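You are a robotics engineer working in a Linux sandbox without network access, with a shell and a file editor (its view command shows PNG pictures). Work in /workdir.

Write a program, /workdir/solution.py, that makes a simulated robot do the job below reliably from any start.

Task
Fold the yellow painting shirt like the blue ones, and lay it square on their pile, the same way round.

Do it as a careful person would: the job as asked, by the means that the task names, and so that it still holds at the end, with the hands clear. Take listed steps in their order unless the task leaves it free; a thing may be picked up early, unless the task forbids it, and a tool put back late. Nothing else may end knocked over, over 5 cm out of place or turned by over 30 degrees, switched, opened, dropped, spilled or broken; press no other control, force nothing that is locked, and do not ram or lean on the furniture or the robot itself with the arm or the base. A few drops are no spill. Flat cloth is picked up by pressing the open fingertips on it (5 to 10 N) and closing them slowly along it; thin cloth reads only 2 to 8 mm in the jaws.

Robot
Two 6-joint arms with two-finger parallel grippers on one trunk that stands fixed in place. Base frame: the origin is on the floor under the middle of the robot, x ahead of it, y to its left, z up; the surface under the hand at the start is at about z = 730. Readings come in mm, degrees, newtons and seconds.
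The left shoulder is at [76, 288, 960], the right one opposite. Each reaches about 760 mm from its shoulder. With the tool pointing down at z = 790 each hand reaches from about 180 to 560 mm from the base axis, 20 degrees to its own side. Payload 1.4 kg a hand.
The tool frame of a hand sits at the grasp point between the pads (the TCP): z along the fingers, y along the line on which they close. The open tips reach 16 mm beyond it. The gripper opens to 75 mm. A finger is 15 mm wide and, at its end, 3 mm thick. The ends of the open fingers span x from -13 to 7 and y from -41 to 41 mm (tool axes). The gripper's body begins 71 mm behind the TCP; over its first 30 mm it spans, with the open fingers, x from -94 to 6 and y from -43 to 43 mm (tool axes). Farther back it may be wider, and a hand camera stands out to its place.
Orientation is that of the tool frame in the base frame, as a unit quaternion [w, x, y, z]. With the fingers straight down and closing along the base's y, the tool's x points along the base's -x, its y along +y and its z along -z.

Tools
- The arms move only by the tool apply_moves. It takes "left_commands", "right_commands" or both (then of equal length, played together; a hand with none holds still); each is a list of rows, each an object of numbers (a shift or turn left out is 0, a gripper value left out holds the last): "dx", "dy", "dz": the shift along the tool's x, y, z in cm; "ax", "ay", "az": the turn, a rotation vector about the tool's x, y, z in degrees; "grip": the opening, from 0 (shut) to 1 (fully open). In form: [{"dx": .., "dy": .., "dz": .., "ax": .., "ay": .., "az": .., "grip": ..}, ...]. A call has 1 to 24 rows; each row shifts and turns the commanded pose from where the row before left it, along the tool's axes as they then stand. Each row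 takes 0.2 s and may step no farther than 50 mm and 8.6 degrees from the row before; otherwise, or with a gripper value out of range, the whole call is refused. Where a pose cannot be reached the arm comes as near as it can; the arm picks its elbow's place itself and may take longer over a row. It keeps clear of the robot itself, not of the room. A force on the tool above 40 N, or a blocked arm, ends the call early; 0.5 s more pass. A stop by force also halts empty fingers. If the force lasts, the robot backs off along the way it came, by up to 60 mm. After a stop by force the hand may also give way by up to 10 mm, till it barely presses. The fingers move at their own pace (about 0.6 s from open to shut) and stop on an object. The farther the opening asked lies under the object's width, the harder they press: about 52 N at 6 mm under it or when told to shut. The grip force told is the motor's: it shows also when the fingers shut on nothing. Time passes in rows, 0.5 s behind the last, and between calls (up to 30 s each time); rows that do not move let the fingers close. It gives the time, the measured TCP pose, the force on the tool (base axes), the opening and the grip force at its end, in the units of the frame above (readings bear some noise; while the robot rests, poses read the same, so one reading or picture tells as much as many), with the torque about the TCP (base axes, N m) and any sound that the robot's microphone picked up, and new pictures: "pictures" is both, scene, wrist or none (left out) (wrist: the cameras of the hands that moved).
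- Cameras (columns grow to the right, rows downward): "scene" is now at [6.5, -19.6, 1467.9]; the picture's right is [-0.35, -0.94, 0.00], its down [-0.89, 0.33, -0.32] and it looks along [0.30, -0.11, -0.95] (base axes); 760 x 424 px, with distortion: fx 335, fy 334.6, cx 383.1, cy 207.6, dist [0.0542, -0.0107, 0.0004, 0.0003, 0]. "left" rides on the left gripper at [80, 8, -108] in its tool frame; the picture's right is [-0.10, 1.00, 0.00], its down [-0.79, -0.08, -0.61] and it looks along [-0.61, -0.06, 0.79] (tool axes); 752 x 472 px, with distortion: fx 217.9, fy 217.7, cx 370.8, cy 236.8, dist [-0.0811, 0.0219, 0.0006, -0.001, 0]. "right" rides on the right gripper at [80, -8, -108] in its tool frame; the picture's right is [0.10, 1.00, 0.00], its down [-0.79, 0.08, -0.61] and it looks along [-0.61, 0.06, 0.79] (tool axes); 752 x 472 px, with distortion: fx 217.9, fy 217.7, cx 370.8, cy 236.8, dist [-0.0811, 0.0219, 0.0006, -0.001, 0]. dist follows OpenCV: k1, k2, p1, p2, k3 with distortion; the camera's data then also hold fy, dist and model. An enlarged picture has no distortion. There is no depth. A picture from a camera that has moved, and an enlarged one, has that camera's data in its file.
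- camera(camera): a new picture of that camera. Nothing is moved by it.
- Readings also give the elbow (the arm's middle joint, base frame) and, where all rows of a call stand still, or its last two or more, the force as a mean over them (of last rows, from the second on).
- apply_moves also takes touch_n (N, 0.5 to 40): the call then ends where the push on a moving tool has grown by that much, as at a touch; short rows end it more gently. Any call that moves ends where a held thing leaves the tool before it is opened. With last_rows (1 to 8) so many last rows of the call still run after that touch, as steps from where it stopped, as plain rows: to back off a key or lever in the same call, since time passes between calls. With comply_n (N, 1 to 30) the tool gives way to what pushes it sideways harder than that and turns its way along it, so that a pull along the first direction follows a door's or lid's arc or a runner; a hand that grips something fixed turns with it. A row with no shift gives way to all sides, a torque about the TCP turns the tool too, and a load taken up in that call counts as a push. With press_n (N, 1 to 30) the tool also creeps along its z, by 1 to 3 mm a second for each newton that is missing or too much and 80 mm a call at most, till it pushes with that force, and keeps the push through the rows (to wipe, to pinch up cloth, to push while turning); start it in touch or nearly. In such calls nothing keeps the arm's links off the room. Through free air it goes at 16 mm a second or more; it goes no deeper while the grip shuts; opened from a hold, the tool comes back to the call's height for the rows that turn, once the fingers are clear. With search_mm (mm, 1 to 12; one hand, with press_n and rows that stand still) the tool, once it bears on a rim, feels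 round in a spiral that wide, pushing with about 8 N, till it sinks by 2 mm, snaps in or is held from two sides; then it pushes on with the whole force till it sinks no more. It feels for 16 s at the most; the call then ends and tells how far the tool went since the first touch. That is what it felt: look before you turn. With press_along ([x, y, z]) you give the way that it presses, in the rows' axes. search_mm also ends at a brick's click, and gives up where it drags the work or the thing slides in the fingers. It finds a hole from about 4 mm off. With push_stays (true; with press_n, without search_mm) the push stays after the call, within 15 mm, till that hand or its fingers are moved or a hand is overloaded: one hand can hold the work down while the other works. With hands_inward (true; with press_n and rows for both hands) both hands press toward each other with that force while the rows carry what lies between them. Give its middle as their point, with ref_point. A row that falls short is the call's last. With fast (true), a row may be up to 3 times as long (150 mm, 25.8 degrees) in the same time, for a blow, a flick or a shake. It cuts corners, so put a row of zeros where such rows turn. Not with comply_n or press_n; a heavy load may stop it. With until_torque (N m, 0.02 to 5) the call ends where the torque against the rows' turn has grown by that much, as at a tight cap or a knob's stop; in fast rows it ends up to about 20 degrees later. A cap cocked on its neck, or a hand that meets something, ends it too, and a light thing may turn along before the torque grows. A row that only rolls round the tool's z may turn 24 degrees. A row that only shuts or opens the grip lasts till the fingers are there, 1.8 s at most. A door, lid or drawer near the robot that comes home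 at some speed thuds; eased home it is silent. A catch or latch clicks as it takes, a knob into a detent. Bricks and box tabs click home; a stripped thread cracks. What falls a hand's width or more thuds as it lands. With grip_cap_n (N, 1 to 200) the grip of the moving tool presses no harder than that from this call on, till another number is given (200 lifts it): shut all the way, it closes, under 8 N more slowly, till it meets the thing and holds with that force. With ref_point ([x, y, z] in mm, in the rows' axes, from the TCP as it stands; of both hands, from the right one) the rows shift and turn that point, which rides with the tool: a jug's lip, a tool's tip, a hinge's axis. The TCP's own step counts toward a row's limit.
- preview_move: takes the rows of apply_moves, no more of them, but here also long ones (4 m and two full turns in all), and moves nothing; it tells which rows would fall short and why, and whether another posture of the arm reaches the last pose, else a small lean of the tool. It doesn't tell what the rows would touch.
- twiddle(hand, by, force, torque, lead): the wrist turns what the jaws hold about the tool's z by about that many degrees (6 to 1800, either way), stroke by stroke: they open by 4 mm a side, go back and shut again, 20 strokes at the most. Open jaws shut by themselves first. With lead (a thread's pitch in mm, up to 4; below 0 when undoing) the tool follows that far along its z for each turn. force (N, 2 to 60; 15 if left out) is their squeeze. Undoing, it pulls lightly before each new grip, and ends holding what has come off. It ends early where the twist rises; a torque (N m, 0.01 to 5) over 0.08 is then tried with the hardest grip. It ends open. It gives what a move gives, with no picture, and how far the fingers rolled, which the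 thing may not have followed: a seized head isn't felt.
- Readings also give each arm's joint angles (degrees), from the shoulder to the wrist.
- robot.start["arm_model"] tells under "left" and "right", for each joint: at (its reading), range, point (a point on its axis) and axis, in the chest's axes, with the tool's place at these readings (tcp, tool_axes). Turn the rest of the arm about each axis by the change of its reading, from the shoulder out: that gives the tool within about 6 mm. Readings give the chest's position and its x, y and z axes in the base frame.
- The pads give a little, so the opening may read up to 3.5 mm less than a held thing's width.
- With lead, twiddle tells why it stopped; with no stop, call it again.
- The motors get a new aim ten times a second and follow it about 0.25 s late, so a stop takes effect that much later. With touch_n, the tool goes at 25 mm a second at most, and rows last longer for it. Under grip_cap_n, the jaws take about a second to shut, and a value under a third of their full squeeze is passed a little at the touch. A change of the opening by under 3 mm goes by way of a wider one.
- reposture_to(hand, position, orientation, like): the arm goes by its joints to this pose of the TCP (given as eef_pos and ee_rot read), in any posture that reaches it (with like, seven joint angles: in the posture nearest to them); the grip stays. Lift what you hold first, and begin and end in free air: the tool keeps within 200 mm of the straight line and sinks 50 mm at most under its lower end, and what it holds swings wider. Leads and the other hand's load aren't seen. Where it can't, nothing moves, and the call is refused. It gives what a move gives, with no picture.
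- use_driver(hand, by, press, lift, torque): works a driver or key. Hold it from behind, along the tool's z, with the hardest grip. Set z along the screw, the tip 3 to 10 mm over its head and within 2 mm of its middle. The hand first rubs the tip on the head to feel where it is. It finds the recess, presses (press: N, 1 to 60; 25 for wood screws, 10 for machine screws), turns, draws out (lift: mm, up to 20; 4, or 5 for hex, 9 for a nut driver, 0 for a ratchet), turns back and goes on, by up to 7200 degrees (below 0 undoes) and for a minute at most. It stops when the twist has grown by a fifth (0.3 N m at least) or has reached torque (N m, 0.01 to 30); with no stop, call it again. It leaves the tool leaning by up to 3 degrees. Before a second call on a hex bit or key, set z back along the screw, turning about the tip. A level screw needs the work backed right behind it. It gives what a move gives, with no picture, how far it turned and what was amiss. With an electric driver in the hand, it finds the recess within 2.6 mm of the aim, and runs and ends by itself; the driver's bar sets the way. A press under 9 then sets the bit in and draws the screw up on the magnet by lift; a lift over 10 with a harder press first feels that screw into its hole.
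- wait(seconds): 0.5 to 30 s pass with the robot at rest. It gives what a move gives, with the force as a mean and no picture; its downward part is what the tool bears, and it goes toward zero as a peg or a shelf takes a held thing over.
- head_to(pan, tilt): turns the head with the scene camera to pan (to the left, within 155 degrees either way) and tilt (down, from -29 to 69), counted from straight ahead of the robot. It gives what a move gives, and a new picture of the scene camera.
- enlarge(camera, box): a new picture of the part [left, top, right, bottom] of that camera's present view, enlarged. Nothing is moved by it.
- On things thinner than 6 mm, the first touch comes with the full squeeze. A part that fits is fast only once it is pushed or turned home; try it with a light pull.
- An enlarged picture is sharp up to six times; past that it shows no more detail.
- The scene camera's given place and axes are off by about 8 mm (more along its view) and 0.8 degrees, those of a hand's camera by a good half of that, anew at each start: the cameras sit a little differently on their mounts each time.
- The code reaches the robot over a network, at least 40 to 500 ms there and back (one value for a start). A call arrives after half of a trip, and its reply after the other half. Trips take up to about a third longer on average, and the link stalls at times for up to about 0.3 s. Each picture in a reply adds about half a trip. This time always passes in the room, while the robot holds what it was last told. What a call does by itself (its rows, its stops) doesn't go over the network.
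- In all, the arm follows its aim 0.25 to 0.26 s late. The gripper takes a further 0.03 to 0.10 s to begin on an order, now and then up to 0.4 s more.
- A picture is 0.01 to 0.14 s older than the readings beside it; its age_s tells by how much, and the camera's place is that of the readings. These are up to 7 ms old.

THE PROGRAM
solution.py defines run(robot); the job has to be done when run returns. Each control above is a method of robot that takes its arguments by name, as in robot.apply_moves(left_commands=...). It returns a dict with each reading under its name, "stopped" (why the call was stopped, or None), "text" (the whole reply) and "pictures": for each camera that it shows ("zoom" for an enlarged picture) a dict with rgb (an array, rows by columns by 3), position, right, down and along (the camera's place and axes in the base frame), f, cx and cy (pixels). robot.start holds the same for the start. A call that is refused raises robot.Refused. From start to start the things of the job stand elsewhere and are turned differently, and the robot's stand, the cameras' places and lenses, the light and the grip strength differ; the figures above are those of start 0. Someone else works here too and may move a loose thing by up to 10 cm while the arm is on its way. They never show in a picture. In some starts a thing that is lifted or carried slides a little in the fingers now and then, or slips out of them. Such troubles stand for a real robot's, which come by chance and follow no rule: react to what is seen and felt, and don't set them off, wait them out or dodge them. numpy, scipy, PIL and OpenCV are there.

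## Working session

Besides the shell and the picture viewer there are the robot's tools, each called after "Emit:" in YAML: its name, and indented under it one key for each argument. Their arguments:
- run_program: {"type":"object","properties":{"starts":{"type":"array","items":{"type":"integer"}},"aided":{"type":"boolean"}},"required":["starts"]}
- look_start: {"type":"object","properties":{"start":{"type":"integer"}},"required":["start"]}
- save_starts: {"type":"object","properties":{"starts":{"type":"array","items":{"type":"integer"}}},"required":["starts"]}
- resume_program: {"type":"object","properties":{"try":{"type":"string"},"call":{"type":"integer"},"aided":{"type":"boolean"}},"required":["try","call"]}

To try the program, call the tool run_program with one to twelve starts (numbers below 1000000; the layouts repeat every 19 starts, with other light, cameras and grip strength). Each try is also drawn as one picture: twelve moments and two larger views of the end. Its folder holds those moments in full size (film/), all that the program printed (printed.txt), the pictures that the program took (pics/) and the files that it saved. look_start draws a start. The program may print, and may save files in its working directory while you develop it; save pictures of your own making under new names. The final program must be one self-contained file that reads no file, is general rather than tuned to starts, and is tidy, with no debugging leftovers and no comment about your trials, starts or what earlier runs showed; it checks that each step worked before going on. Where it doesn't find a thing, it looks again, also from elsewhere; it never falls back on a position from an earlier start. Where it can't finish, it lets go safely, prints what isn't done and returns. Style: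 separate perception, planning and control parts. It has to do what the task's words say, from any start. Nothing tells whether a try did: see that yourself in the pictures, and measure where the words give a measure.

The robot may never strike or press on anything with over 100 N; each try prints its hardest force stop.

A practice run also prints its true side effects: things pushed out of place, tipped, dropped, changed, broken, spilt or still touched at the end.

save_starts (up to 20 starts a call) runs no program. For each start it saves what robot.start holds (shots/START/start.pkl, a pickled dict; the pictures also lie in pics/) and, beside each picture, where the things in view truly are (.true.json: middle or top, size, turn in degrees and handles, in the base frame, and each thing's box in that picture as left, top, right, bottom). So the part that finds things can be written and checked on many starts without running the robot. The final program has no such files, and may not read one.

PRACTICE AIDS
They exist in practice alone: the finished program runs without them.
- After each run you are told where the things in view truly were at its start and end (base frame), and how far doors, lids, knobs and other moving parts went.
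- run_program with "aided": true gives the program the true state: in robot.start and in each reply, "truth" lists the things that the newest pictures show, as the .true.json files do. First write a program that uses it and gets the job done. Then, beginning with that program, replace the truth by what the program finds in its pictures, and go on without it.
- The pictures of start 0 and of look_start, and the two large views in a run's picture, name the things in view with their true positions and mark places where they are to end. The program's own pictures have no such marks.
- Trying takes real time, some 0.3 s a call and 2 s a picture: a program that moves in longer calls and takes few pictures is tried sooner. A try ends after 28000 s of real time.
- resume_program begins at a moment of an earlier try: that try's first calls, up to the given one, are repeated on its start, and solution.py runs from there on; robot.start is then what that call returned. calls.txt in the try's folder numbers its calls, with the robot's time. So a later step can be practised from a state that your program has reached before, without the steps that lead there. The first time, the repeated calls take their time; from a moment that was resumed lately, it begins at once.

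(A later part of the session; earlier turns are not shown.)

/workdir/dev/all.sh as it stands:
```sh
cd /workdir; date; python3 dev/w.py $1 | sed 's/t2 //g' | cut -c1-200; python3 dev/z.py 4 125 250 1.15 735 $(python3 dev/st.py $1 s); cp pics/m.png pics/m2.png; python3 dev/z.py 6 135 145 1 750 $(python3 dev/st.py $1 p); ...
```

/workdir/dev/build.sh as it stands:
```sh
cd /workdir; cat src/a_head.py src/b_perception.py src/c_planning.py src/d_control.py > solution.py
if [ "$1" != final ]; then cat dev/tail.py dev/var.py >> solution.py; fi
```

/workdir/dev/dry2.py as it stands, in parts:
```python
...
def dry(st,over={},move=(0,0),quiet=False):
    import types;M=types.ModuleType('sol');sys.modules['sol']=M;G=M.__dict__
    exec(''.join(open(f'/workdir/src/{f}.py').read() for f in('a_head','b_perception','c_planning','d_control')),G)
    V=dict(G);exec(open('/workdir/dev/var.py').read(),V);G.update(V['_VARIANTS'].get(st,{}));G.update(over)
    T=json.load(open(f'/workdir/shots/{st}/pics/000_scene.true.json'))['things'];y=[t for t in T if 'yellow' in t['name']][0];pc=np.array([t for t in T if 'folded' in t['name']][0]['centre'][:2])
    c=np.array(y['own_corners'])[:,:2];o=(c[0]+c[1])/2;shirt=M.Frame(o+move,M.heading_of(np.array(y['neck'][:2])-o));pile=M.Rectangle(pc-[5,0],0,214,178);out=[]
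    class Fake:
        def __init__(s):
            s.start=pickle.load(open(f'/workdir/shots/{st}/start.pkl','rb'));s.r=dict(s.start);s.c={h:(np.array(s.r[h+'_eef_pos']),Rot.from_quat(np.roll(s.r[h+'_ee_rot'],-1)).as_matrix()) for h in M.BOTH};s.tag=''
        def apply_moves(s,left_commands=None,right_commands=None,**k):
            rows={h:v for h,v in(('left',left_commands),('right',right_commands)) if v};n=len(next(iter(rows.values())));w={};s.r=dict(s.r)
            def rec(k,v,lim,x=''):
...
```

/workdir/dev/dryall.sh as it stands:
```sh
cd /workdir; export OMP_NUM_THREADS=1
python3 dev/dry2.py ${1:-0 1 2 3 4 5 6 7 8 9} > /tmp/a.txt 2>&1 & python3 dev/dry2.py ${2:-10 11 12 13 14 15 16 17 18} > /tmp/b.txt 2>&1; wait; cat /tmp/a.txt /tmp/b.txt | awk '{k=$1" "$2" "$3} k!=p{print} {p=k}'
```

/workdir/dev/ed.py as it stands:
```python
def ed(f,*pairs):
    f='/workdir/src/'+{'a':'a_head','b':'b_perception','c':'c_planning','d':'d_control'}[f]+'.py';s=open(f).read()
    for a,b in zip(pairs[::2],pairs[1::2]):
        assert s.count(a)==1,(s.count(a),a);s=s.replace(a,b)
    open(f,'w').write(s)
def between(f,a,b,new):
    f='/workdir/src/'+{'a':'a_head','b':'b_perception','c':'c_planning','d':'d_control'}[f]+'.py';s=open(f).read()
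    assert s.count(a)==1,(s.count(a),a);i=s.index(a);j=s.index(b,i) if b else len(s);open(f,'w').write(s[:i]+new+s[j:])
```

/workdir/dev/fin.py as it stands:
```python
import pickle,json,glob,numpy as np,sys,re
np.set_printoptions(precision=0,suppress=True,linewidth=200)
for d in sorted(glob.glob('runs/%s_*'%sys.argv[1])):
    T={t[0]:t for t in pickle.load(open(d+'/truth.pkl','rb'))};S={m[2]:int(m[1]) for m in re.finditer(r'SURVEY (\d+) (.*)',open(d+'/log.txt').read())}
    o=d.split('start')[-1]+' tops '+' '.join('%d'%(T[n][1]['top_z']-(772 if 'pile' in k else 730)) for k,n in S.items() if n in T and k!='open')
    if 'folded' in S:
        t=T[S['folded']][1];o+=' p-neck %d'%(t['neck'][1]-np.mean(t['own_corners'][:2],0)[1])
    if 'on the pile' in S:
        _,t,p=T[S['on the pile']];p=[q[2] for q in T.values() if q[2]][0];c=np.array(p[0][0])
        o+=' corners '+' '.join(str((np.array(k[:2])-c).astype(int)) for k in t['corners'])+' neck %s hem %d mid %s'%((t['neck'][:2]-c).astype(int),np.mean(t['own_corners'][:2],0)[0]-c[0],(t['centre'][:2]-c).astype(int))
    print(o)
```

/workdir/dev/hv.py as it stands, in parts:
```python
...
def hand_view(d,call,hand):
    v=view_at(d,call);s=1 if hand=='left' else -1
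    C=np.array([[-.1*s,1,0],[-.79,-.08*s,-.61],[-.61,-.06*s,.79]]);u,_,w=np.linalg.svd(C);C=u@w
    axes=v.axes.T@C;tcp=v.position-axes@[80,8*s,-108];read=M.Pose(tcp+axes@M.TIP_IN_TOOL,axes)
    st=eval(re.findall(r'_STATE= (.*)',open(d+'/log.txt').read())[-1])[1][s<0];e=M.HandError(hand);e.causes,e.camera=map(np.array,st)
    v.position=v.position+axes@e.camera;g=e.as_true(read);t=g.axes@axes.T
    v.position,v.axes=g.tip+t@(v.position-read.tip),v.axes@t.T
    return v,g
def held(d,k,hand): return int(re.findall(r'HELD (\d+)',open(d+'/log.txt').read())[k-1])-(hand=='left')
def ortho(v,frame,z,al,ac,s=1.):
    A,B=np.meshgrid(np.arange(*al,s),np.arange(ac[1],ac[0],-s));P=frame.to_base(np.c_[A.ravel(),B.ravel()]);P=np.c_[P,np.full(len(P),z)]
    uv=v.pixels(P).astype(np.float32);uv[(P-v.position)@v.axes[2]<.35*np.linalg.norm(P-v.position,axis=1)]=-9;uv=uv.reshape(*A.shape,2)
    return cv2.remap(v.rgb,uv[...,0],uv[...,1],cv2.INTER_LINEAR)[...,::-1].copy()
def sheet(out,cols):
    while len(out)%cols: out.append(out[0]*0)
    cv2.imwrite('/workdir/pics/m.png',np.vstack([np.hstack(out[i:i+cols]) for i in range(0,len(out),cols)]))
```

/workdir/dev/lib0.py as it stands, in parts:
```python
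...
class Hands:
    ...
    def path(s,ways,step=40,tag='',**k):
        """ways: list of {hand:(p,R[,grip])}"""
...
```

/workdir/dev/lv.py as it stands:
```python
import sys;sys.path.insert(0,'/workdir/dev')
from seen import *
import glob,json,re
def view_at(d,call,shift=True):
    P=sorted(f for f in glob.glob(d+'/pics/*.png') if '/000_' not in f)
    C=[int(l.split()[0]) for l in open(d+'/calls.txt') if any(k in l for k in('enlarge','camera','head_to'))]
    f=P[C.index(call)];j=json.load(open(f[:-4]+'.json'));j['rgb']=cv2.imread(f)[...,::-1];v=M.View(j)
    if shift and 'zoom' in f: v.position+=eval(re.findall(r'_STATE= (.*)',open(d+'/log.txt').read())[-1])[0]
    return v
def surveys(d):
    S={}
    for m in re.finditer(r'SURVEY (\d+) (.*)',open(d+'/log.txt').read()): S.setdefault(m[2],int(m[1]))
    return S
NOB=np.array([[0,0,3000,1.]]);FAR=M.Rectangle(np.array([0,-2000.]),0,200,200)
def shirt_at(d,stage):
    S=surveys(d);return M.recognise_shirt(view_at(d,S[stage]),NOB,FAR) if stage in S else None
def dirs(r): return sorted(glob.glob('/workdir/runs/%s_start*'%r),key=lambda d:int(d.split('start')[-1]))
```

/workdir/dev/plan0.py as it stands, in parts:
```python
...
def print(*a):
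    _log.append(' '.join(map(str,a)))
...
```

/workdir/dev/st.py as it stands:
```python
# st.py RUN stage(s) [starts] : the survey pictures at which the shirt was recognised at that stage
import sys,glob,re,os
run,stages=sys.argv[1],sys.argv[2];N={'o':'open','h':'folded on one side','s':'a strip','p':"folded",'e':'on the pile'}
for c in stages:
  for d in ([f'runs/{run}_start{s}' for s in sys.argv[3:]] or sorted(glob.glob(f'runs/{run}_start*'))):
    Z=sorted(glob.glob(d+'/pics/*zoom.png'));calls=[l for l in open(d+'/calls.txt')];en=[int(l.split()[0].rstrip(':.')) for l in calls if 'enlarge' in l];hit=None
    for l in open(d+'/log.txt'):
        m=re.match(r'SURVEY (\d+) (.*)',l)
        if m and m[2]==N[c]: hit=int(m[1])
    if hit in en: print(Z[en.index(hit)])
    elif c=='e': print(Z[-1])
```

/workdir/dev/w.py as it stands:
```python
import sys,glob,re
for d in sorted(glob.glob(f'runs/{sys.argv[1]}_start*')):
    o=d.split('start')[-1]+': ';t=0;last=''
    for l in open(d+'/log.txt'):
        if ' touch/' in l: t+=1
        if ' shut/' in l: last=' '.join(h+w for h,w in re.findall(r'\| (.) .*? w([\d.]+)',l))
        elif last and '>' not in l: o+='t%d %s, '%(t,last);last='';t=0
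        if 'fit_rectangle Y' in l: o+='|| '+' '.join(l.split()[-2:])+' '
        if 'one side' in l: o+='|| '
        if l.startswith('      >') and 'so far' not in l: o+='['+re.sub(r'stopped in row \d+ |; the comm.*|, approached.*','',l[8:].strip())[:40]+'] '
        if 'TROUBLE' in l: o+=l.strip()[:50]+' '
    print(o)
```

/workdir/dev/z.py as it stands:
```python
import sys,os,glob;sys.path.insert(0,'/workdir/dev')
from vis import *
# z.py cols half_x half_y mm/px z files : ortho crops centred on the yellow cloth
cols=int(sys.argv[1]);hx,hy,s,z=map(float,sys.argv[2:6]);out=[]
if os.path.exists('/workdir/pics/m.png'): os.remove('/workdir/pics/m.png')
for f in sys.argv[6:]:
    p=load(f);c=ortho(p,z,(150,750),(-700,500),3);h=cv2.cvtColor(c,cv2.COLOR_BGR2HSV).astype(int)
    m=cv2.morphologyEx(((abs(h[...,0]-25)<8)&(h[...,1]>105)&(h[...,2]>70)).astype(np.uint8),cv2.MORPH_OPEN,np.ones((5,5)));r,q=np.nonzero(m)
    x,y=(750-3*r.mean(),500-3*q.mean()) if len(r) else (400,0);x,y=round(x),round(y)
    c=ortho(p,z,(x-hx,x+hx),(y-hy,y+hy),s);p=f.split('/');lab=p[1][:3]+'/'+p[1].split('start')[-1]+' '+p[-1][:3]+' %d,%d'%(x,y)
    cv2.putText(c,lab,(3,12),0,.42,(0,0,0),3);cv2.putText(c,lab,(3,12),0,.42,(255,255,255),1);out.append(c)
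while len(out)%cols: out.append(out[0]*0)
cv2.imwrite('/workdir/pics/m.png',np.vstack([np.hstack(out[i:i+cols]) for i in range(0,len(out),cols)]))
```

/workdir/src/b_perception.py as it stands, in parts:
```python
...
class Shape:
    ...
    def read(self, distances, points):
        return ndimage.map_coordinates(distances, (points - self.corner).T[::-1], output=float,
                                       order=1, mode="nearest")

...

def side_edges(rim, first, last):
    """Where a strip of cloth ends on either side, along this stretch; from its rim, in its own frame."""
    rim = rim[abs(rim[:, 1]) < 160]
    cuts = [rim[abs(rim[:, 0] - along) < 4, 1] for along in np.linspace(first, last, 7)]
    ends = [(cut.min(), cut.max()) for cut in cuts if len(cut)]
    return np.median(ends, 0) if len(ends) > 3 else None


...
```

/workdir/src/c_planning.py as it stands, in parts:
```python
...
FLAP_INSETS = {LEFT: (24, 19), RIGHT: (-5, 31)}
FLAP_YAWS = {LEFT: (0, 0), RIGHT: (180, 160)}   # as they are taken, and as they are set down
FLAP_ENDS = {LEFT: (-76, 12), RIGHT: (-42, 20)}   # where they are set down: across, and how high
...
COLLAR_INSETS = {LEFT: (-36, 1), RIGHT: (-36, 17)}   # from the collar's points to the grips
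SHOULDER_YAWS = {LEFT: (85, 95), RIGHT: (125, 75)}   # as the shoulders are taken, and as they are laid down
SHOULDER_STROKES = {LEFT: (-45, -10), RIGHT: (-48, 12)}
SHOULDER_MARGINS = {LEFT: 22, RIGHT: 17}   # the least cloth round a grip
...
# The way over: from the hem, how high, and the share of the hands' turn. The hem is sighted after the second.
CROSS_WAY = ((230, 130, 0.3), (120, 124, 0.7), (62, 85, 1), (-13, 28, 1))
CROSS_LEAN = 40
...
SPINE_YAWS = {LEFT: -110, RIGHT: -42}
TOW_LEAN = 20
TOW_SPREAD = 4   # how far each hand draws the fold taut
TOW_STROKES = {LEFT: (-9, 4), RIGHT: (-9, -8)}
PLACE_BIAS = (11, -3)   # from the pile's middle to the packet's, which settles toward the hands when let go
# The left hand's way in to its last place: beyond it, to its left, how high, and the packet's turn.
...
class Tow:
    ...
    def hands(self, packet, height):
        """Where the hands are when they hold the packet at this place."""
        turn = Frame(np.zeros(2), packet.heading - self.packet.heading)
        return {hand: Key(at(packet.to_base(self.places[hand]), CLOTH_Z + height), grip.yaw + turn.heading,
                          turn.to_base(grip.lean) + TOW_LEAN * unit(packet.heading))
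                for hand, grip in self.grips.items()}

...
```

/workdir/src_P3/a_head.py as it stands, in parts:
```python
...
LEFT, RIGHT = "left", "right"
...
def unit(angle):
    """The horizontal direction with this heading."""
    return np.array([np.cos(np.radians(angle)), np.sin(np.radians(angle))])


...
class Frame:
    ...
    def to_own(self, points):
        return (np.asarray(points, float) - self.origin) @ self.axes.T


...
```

```bash
cd /workdir && sh dev/all.sh 026; python3 dev/fin.py 026; for d in runs/026_*; do echo ${d: -3} $(grep -h "side_edges\|fit_trail" $d/log.txt | sed 's/side_edges//;s/(arr.*//'); done
```

```text
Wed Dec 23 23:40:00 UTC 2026
112: l3.8 r3.2, || || l3.5 r3.8, || h-100.0 424x173 l2.2 r3.5, || h83.7 216x195 l6.1 r6.1, || h4.1 209x192 
113: l4.0 r3.4, || || l3.1 r2.7, || h-100.1 420x175 l2.1 r4.4, || h83.5 208x186 l5.0 r6.3, || h-0.8 205x193 
114: l2.9 r3.8, || || l3.8 r3.5, || h-98.9 421x179 l2.6 r4.3, || h84.7 217x186 l7.2 r7.0, || h1.6 211x190 
115: l3.5 r3.2, || || l3.8 r3.5, || h-98.9 425x178 l3.2 r3.5, || h83.2 218x186 l5.8 r6.7, || h2.1 211x184 
116: l4.1 r3.4, || || l3.5 r3.3, || h-100.3 425x179 l2.5 r3.4, || h80.6 211x192 l7.5 r4.8, || h3.8 206x192 
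117: l2.8 r3.5, || || l3.9 r2.0, r3.2, || h-102.2 423x164 l2.1 r2.9, || h78.6 211x180 l7.3 r7.9, || h2.0 203x182 
118: l4.1 r3.7, || || l4.1 r4.1, || h-98.7 426x178 l2.6 r4.4, || h83.9 217x184 l7.8 r6.7, || h-1.4 208x187 
119: l3.0 r3.3, || || l3.6 r3.6, || h-97.2 425x175 l2.0 r4.0, l4.0, || h83.9 219x186 l7.3 r7.3, || h4.6 208x196 
120: l4.1 r4.1, || || l4.2 r3.6, || h-99.3 424x177 l3.1 r3.2, || h79.7 210x187 l7.1 r6.5, || h-1.0 206x193 
121: l4.2 r3.6, || || l3.3 r3.6, || h-96.7 422x175 l3.3 r3.0, || h92.0 226x180 l6.6 r4.8, || h1.1 223x192 
122: l4.3 r4.0, || || l4.0 r3.6, || h-101.8 423x171 l5.8 r2.9, || h79.2 216x183 l6.8 r5.0, || h1.9 208x184 
123: l4.5 r3.0, || || l4.5 r3.5, || h-100.6 423x180 l3.5 r2.2, || h75.9 216x188 l6.5 r6.8, || h0.8 204x192 
112 tops 28 33 48 36 p-neck 38 corners [-114 -103] [  88 -112] [75 90] [-115   69] neck [ 99 -22] hem 56 mid [-22  -9]
113 tops 24 32 43 35 p-neck 26 corners [ 93 -87] [87 94] [-91  97] [-102  -80] neck [100   6] hem 81 mid [-10   6]
114 tops 24 30 39 33 p-neck 39 corners [-108  -88] [ 88 -98] [83 94] [-96  92] neck [102  -4] hem 64 mid [-16   2]
115 tops 21 31 37 34 p-neck 33 corners [-112  -86] [ 94 -86] [80 89] [-110   78] neck [98  4] hem 66 mid [-19   1]
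116 tops 22 42 39 41 p-neck 25 corners [-103  -80] [ 96 -93] [ 87 102] [-93  93] neck [104   3] hem 71 mid [-13   8]
117 tops 21 39 35 35 p-neck 29 corners [ 78 -86] [87 95] [-92  92] [-103  -77] neck [94 14] hem 76 mid [-14  10]
118 tops 24 33 42 42 p-neck 47 corners [ 85 -86] [ 89 101] [-98 102] [-109  -76] neck [102   1] hem 64 mid [-14   8]
119 tops 26 33 38 35 p-neck 35 corners [-100  -87] [ 97 -78] [93 99] [-110   78] neck [105  -4] hem 68 mid [-13   5]
120 tops 25 32 35 35 p-neck 37 corners [ 90 -84] [ 87 103] [-96  94] [-108  -71] neck [98  5] hem 74 mid [-11   7]
121 tops 31 38 51 49 p-neck 57 corners [-120  -70] [102 -81] [ 86 100] [-96  96] neck [112  17] hem 50 mid [-17  10]
122 tops 23 31 34 31 p-neck 37 corners [-104  -80] [ 83 -87] [94 92] [-104   87] neck [101   0] hem 67 mid [-14   2]
123 tops 24 30 35 33 p-neck 43 corners [-104  -78] [ 78 -92] [85 97] [-102  100] neck [92  6] hem 62 mid [-18   7]
112 [-109.2 75.7] [-55.6 137.8] [-66.1 85.8] [-91. 94.] fit_trailing [-4 20 5] n20
113 [-111.1 76.1] [-67.1 125. ] [-77.1 90.2] [-89.7 92.1] fit_trailing [4 2 5] n101
114 [-105.5 77. ] [-78.3 108.2] [-78.1 91.1] [-92. 91.3] fit_trailing [-4 0 3] n95
115 [-102.3 62.4] [-68.3 120.6] [-76.3 85.5] [-90. 88.5] fit_trailing [ 0 10 4] n50
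116 [-103.5 78.5] [-89.9 104.7] [-79.9 91.7] [-91.6 89.8] fit_trailing [-4 8 6] n94
117 [-109.9 77.1] [-85.8 107. ] [-65.5 86.2] [-83.4 84.5] fit_trailing [0 6 8] n89
118 [-108.3 77.2] [-70.5 117. ] [-73.8 89.6] [-91.4 92.3] fit_trailing [0 2 6] n104
119 [-103.4 82.3] [-86.9 100.3] [-75.2 93.2] [-89. 90.3] fit_trailing [-8 14 5] n108
120 [-106.8 73.8] [-83.6 101.2] [-74.7 90.2] [-91.2 91.4] fit_trailing [ 4 -2 5] n100
121 [-106.1 78.1] [-88.3 100.4] [-79.1 93.4] [-87.5 91.4] fit_trailing [-8 4 6] n86
122 [-113.1 73.9] [-84.5 97.5] [-75.5 87. ] [-88.2 89.8] fit_trailing [-8 2 3] n99
123 [-108.5 79.5] [-94.6 92.5] [-73.6 91. ] [-92. 91.3] fit_trailing [-8 4 1] n54
```

View /workdir/pics/m.png

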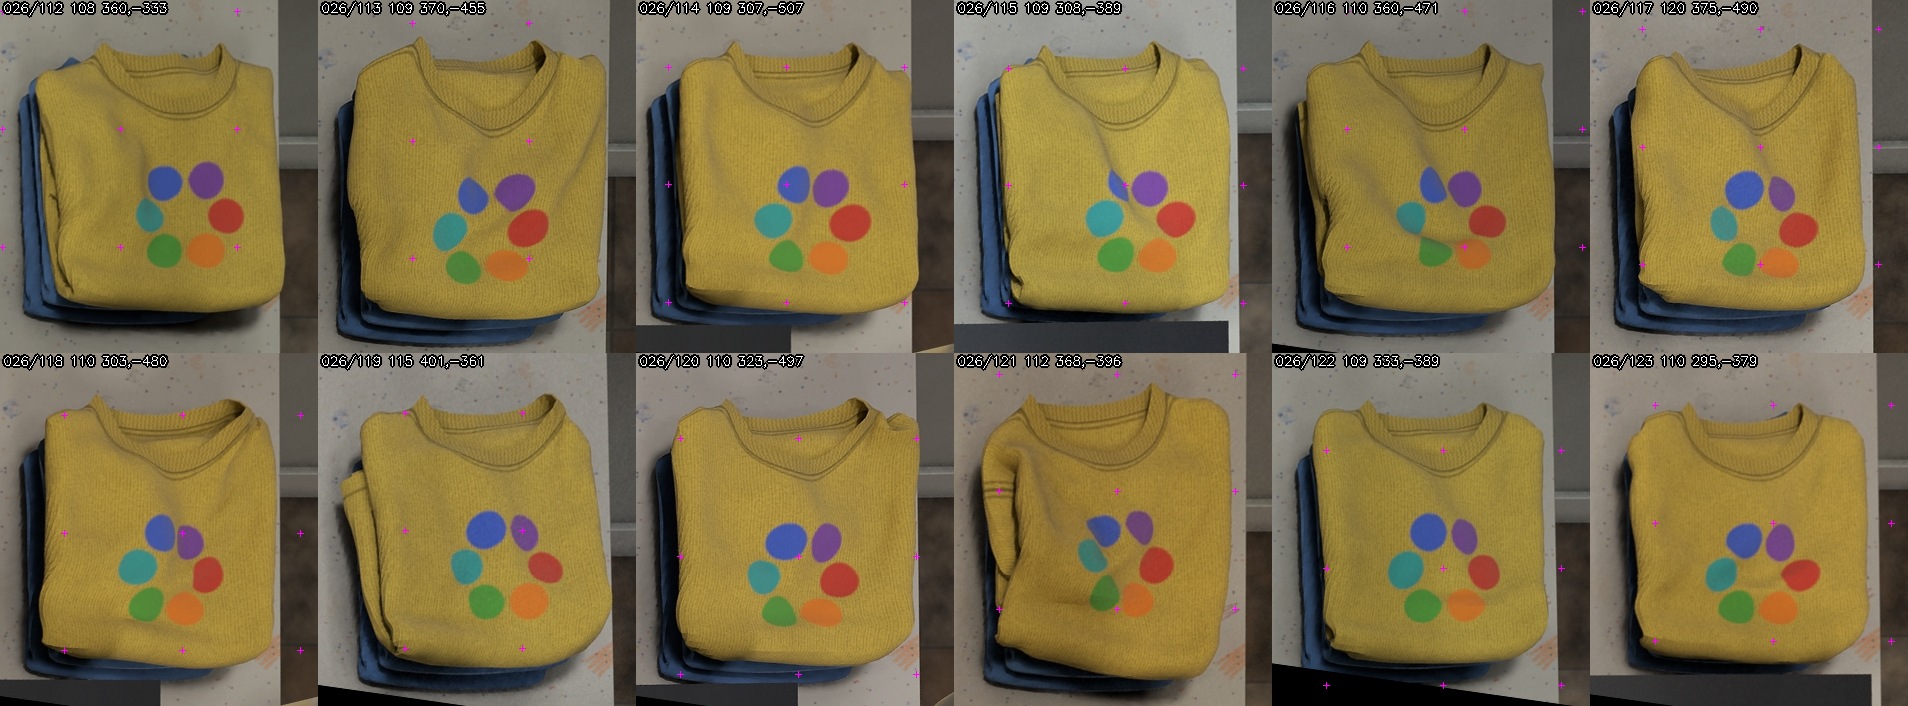

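View /workdir/pics/m2.png

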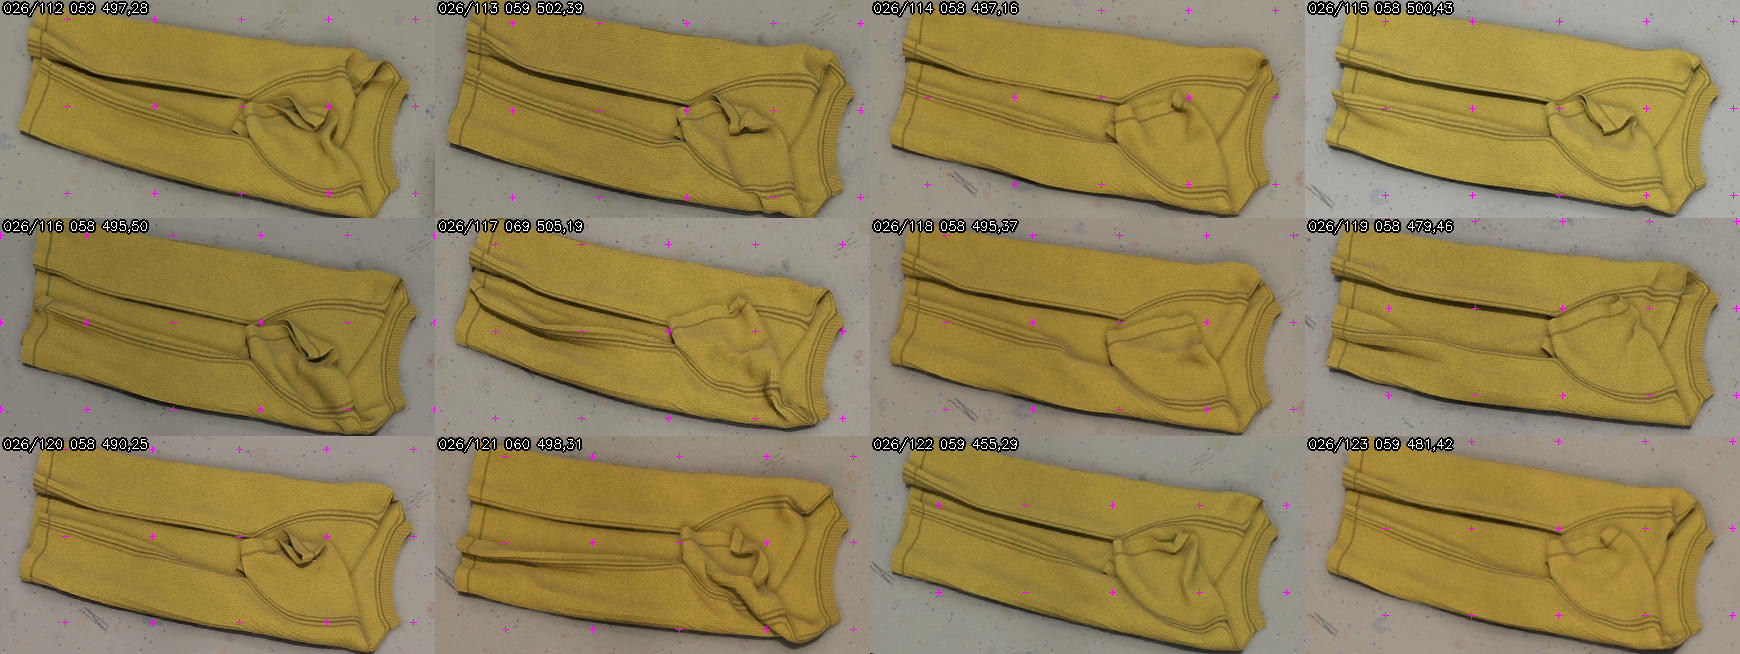

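View /workdir/pics/m1.png

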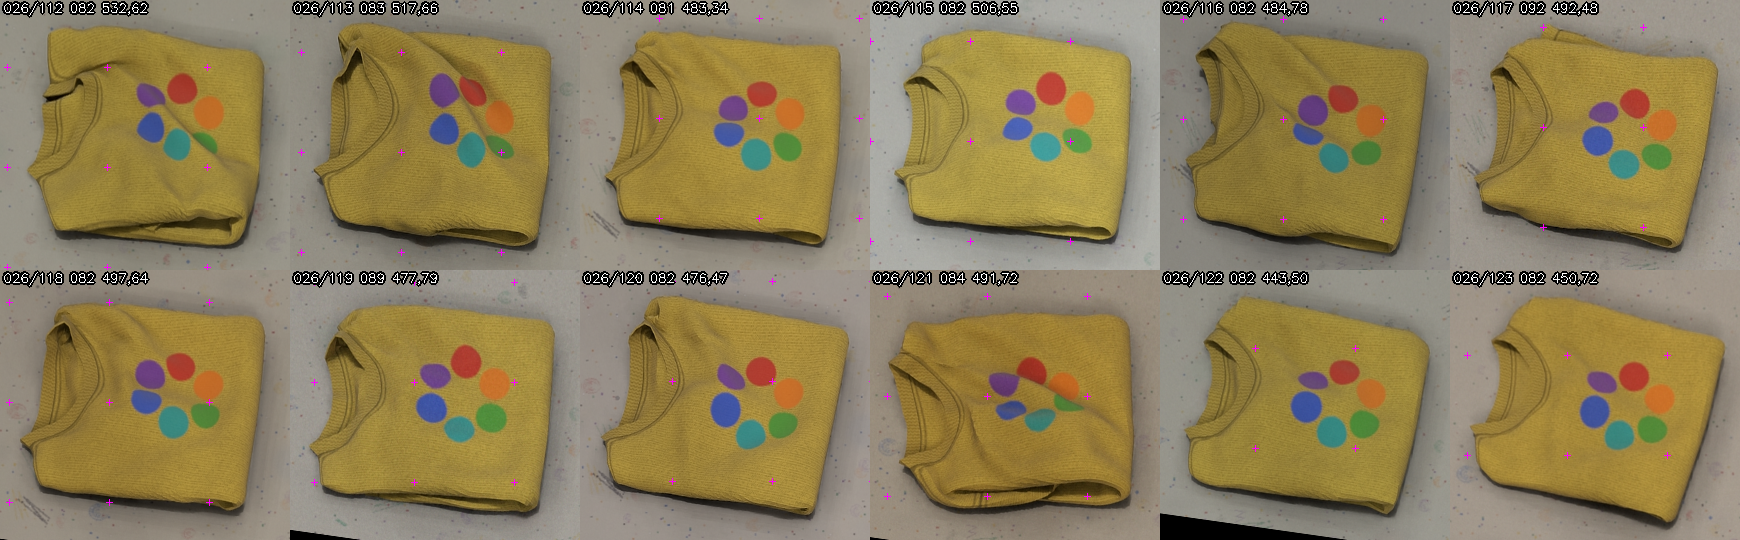

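```bash
cd /workdir && rm -rf src_P3 && cp -r src src_P3; cat > dev/t7.py <<'E'
from hv import *
rows=[[],[],[]]
for a in sys.argv[1:]:
    d='/workdir/runs/%s_start%s'%tuple(a.split('/'));h=shirt_at(d,M.HALF_FOLDED);s=shirt_at(d,M.STRIP);v,g=hand_view(d,held(d,2,'right'),'right');k=.75
    rows[0].append(ortho(h.view,h.frame,733,(210,450),(-280,-40),k));rows[2].append(ortho(s.view,h.frame,740,(210,450),(-140,100),k))
    cv2.putText(rows[0][-1],a,(3,12),0,.5,(0,0,0));rows[1].append(cv2.resize(v.rgb[400:0:-1,570:170:-1,::-1],(320,320)))
    L=open(d+'/log.txt').read();print(a,re.findall(r'miss (.*) elbow',L)[1],h.frame.to_own(g.tip[:2]),g.tip[2].round())
sheet(sum(rows,[]),len(rows[0]))
E
python3 dev/t7.py 026/113 026/116 026/121 024/94 026/114 026/119
```

```text
026/113 [-1.5  0.4  0.4] [-0.5  0.4  3.1] [314.6 -43.9] 748.0
026/116 [-2.  -0.3 -0. ] [-1.1 -0.3  0.1] [328.5 -39.3] 752.0
026/121 [-2.2  0.4 -0.1] [ 0.1 -0.7 -2.3] [320.4 -43.6] 748.0
024/94 [-0.1  0.9  1.2] [-1.9 -0.8  0.9] [310.7   4.6] 753.0
026/114 [-2.4  1.4 -1.3] [-0.4 -1.3 -0.6] [320.7 -41.4] 754.0
026/119 [ 1.7  0.5 -1. ] [-0.4 -0.2 -0.3] [328.  -41.9] 753.0
```

View /workdir/pics/m.png

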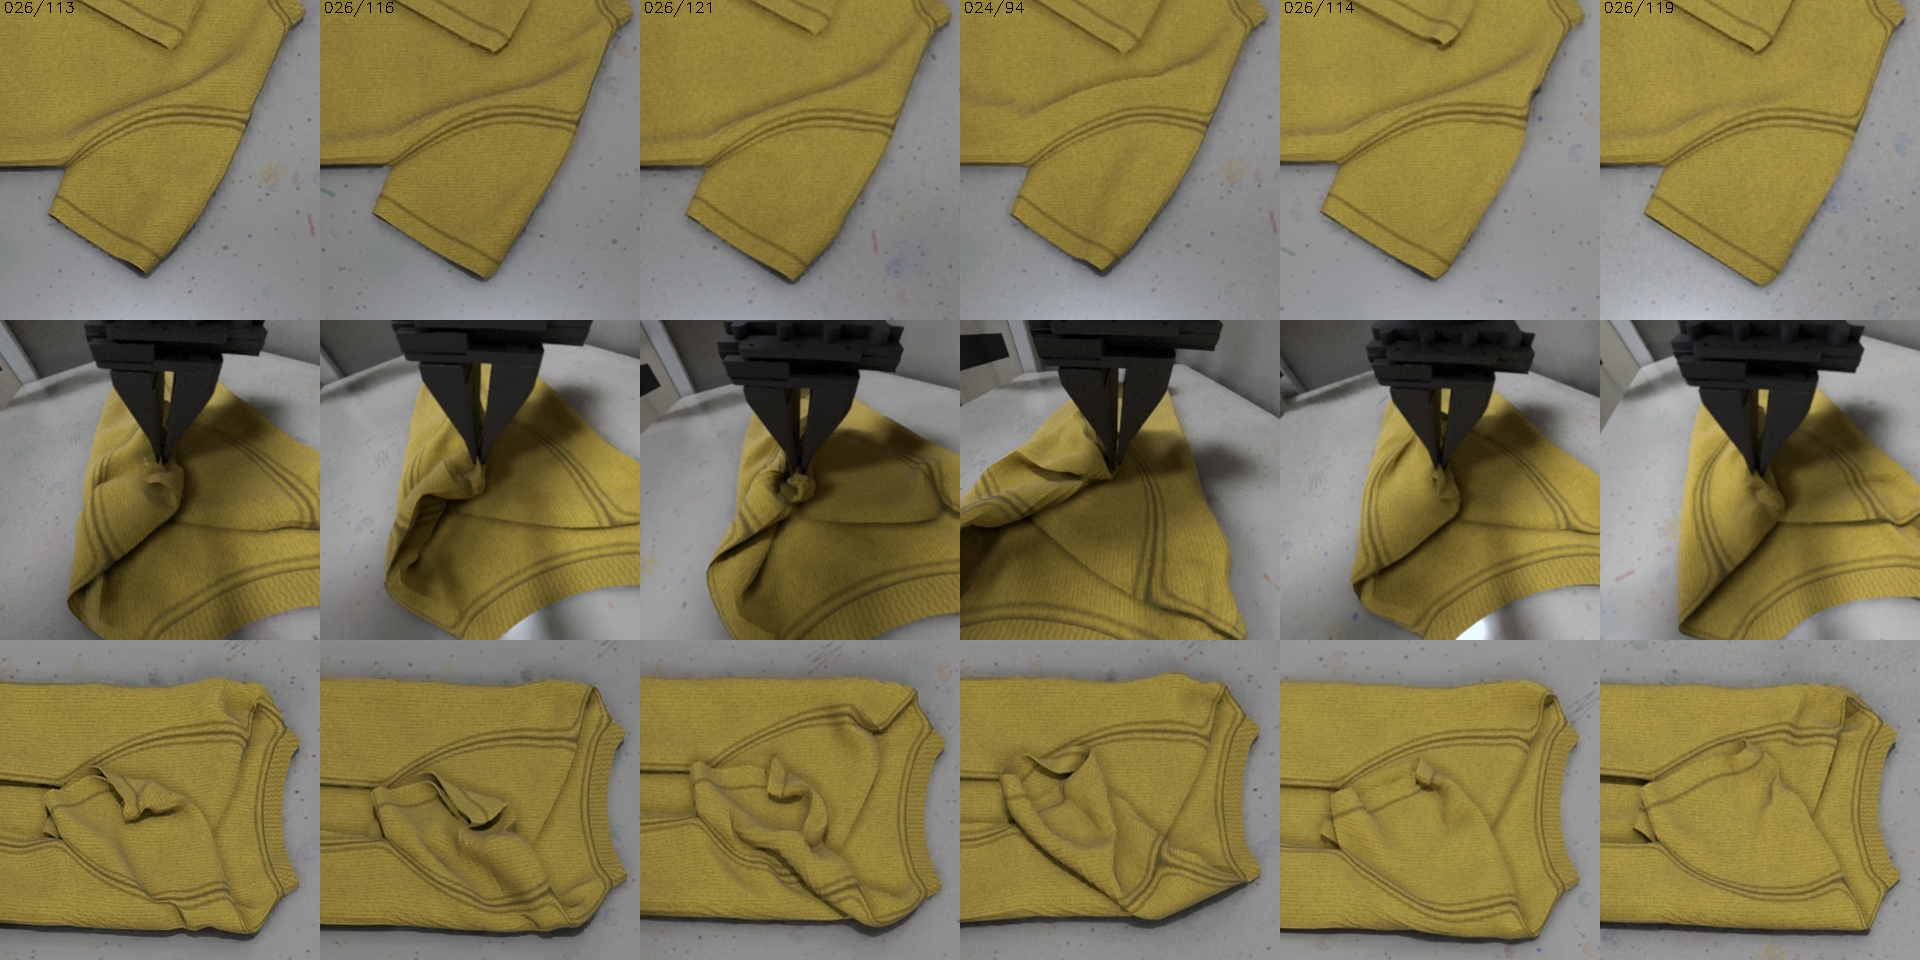

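```bash
cd /workdir && cat > /tmp/e.py <<'E'
import sys;sys.path.insert(0,'/workdir/dev')
from ed import *
ed('c','RIGHT: (180, 160)','RIGHT: (180, 180)','RIGHT: (125, 75)','RIGHT: (125, 95)','{LEFT: (-45, -10), RIGHT: (-48, 12)}','{LEFT: (-45, -8), RIGHT: (-50, 8)}','(-13, 28, 1)','(-11, 28, 1)',
'PLACE_BIAS = (11, -3)','PLACE_BIAS = (11, -8)','TOW_LEAN = 20\n','TOW_LEANS = {LEFT: (15, -27), RIGHT: (20, 0)}\n',
'TOW_LEAN * unit(packet.heading)','TOW_LEANS[hand] @ packet.axes')
E
python3 /tmp/e.py; cat > dev/var.py <<'E'
_A={}
_B=dict(FLAP_YAWS={LEFT:(0,0),RIGHT:(178,198)},FLAP_INSETS={LEFT:(24,19),RIGHT:(2,35)},FLAP_ENDS={LEFT:(-76,12),RIGHT:(-44,20)})
_VARIANTS={i:(_A,_B)[i%2] for i in range(19)}
E
sh dev/build.sh; H=24 sh dev/dryall.sh "0 1 13" "17 5"
```

```text
== 0 t55 cpu19 A718 [32, 0] |  (372 -97 [0 0])(254 83 [0 0]) [-19   2][-14  10] [-19   2][-14  10] | T (436 -22 [ 33 -13])(574 46 [17 17]) [ -1 -73][ 38 -13] [ -8 -70][ 38 -13]
== 1 t55 cpu20 A816 [24, 16] |  (372 -97 [0 0])(257 81 [0 0]) [-19   2][-17   9] [-19   2][-17   9] | T (436 -22 [ 33 -13])(574 46 [17 17]) [ -2 -64][11 11] [-13 -60][ 8 14]
== 13 t54 cpu21 A1014 [16, 24] |  (372 -97 [0 0])(257 81 [0 0]) [-19   2][-17   9] [-19   2][-17   9] | T (436 -22 [ 33 -13])(574 46 [17 17]) [ -1 -64][ 1 -1] [-13 -60][-5  5]
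== 17 t54 cpu18 A1452 [16, 32] |  (372 -97 [0 0])(257 81 [0 0]) [-19   2][-17   9] [-19   2][-17   9] | T (436 -22 [ 33 -13])(574 46 [17 17]) [  8 -63][ 13 -11] [  7 -63][ 4 -9]
== 5 t54 cpu20 A3508 [32, 24] |  (372 -97 [0 0])(257 81 [0 0]) [-19   2][-17   9] [-19   2][-17   9] | T (436 -22 [ 33 -13])(574 46 [17 17]) [  8 -63][ 38 -13] [  8 -63][ 30 -16]
```

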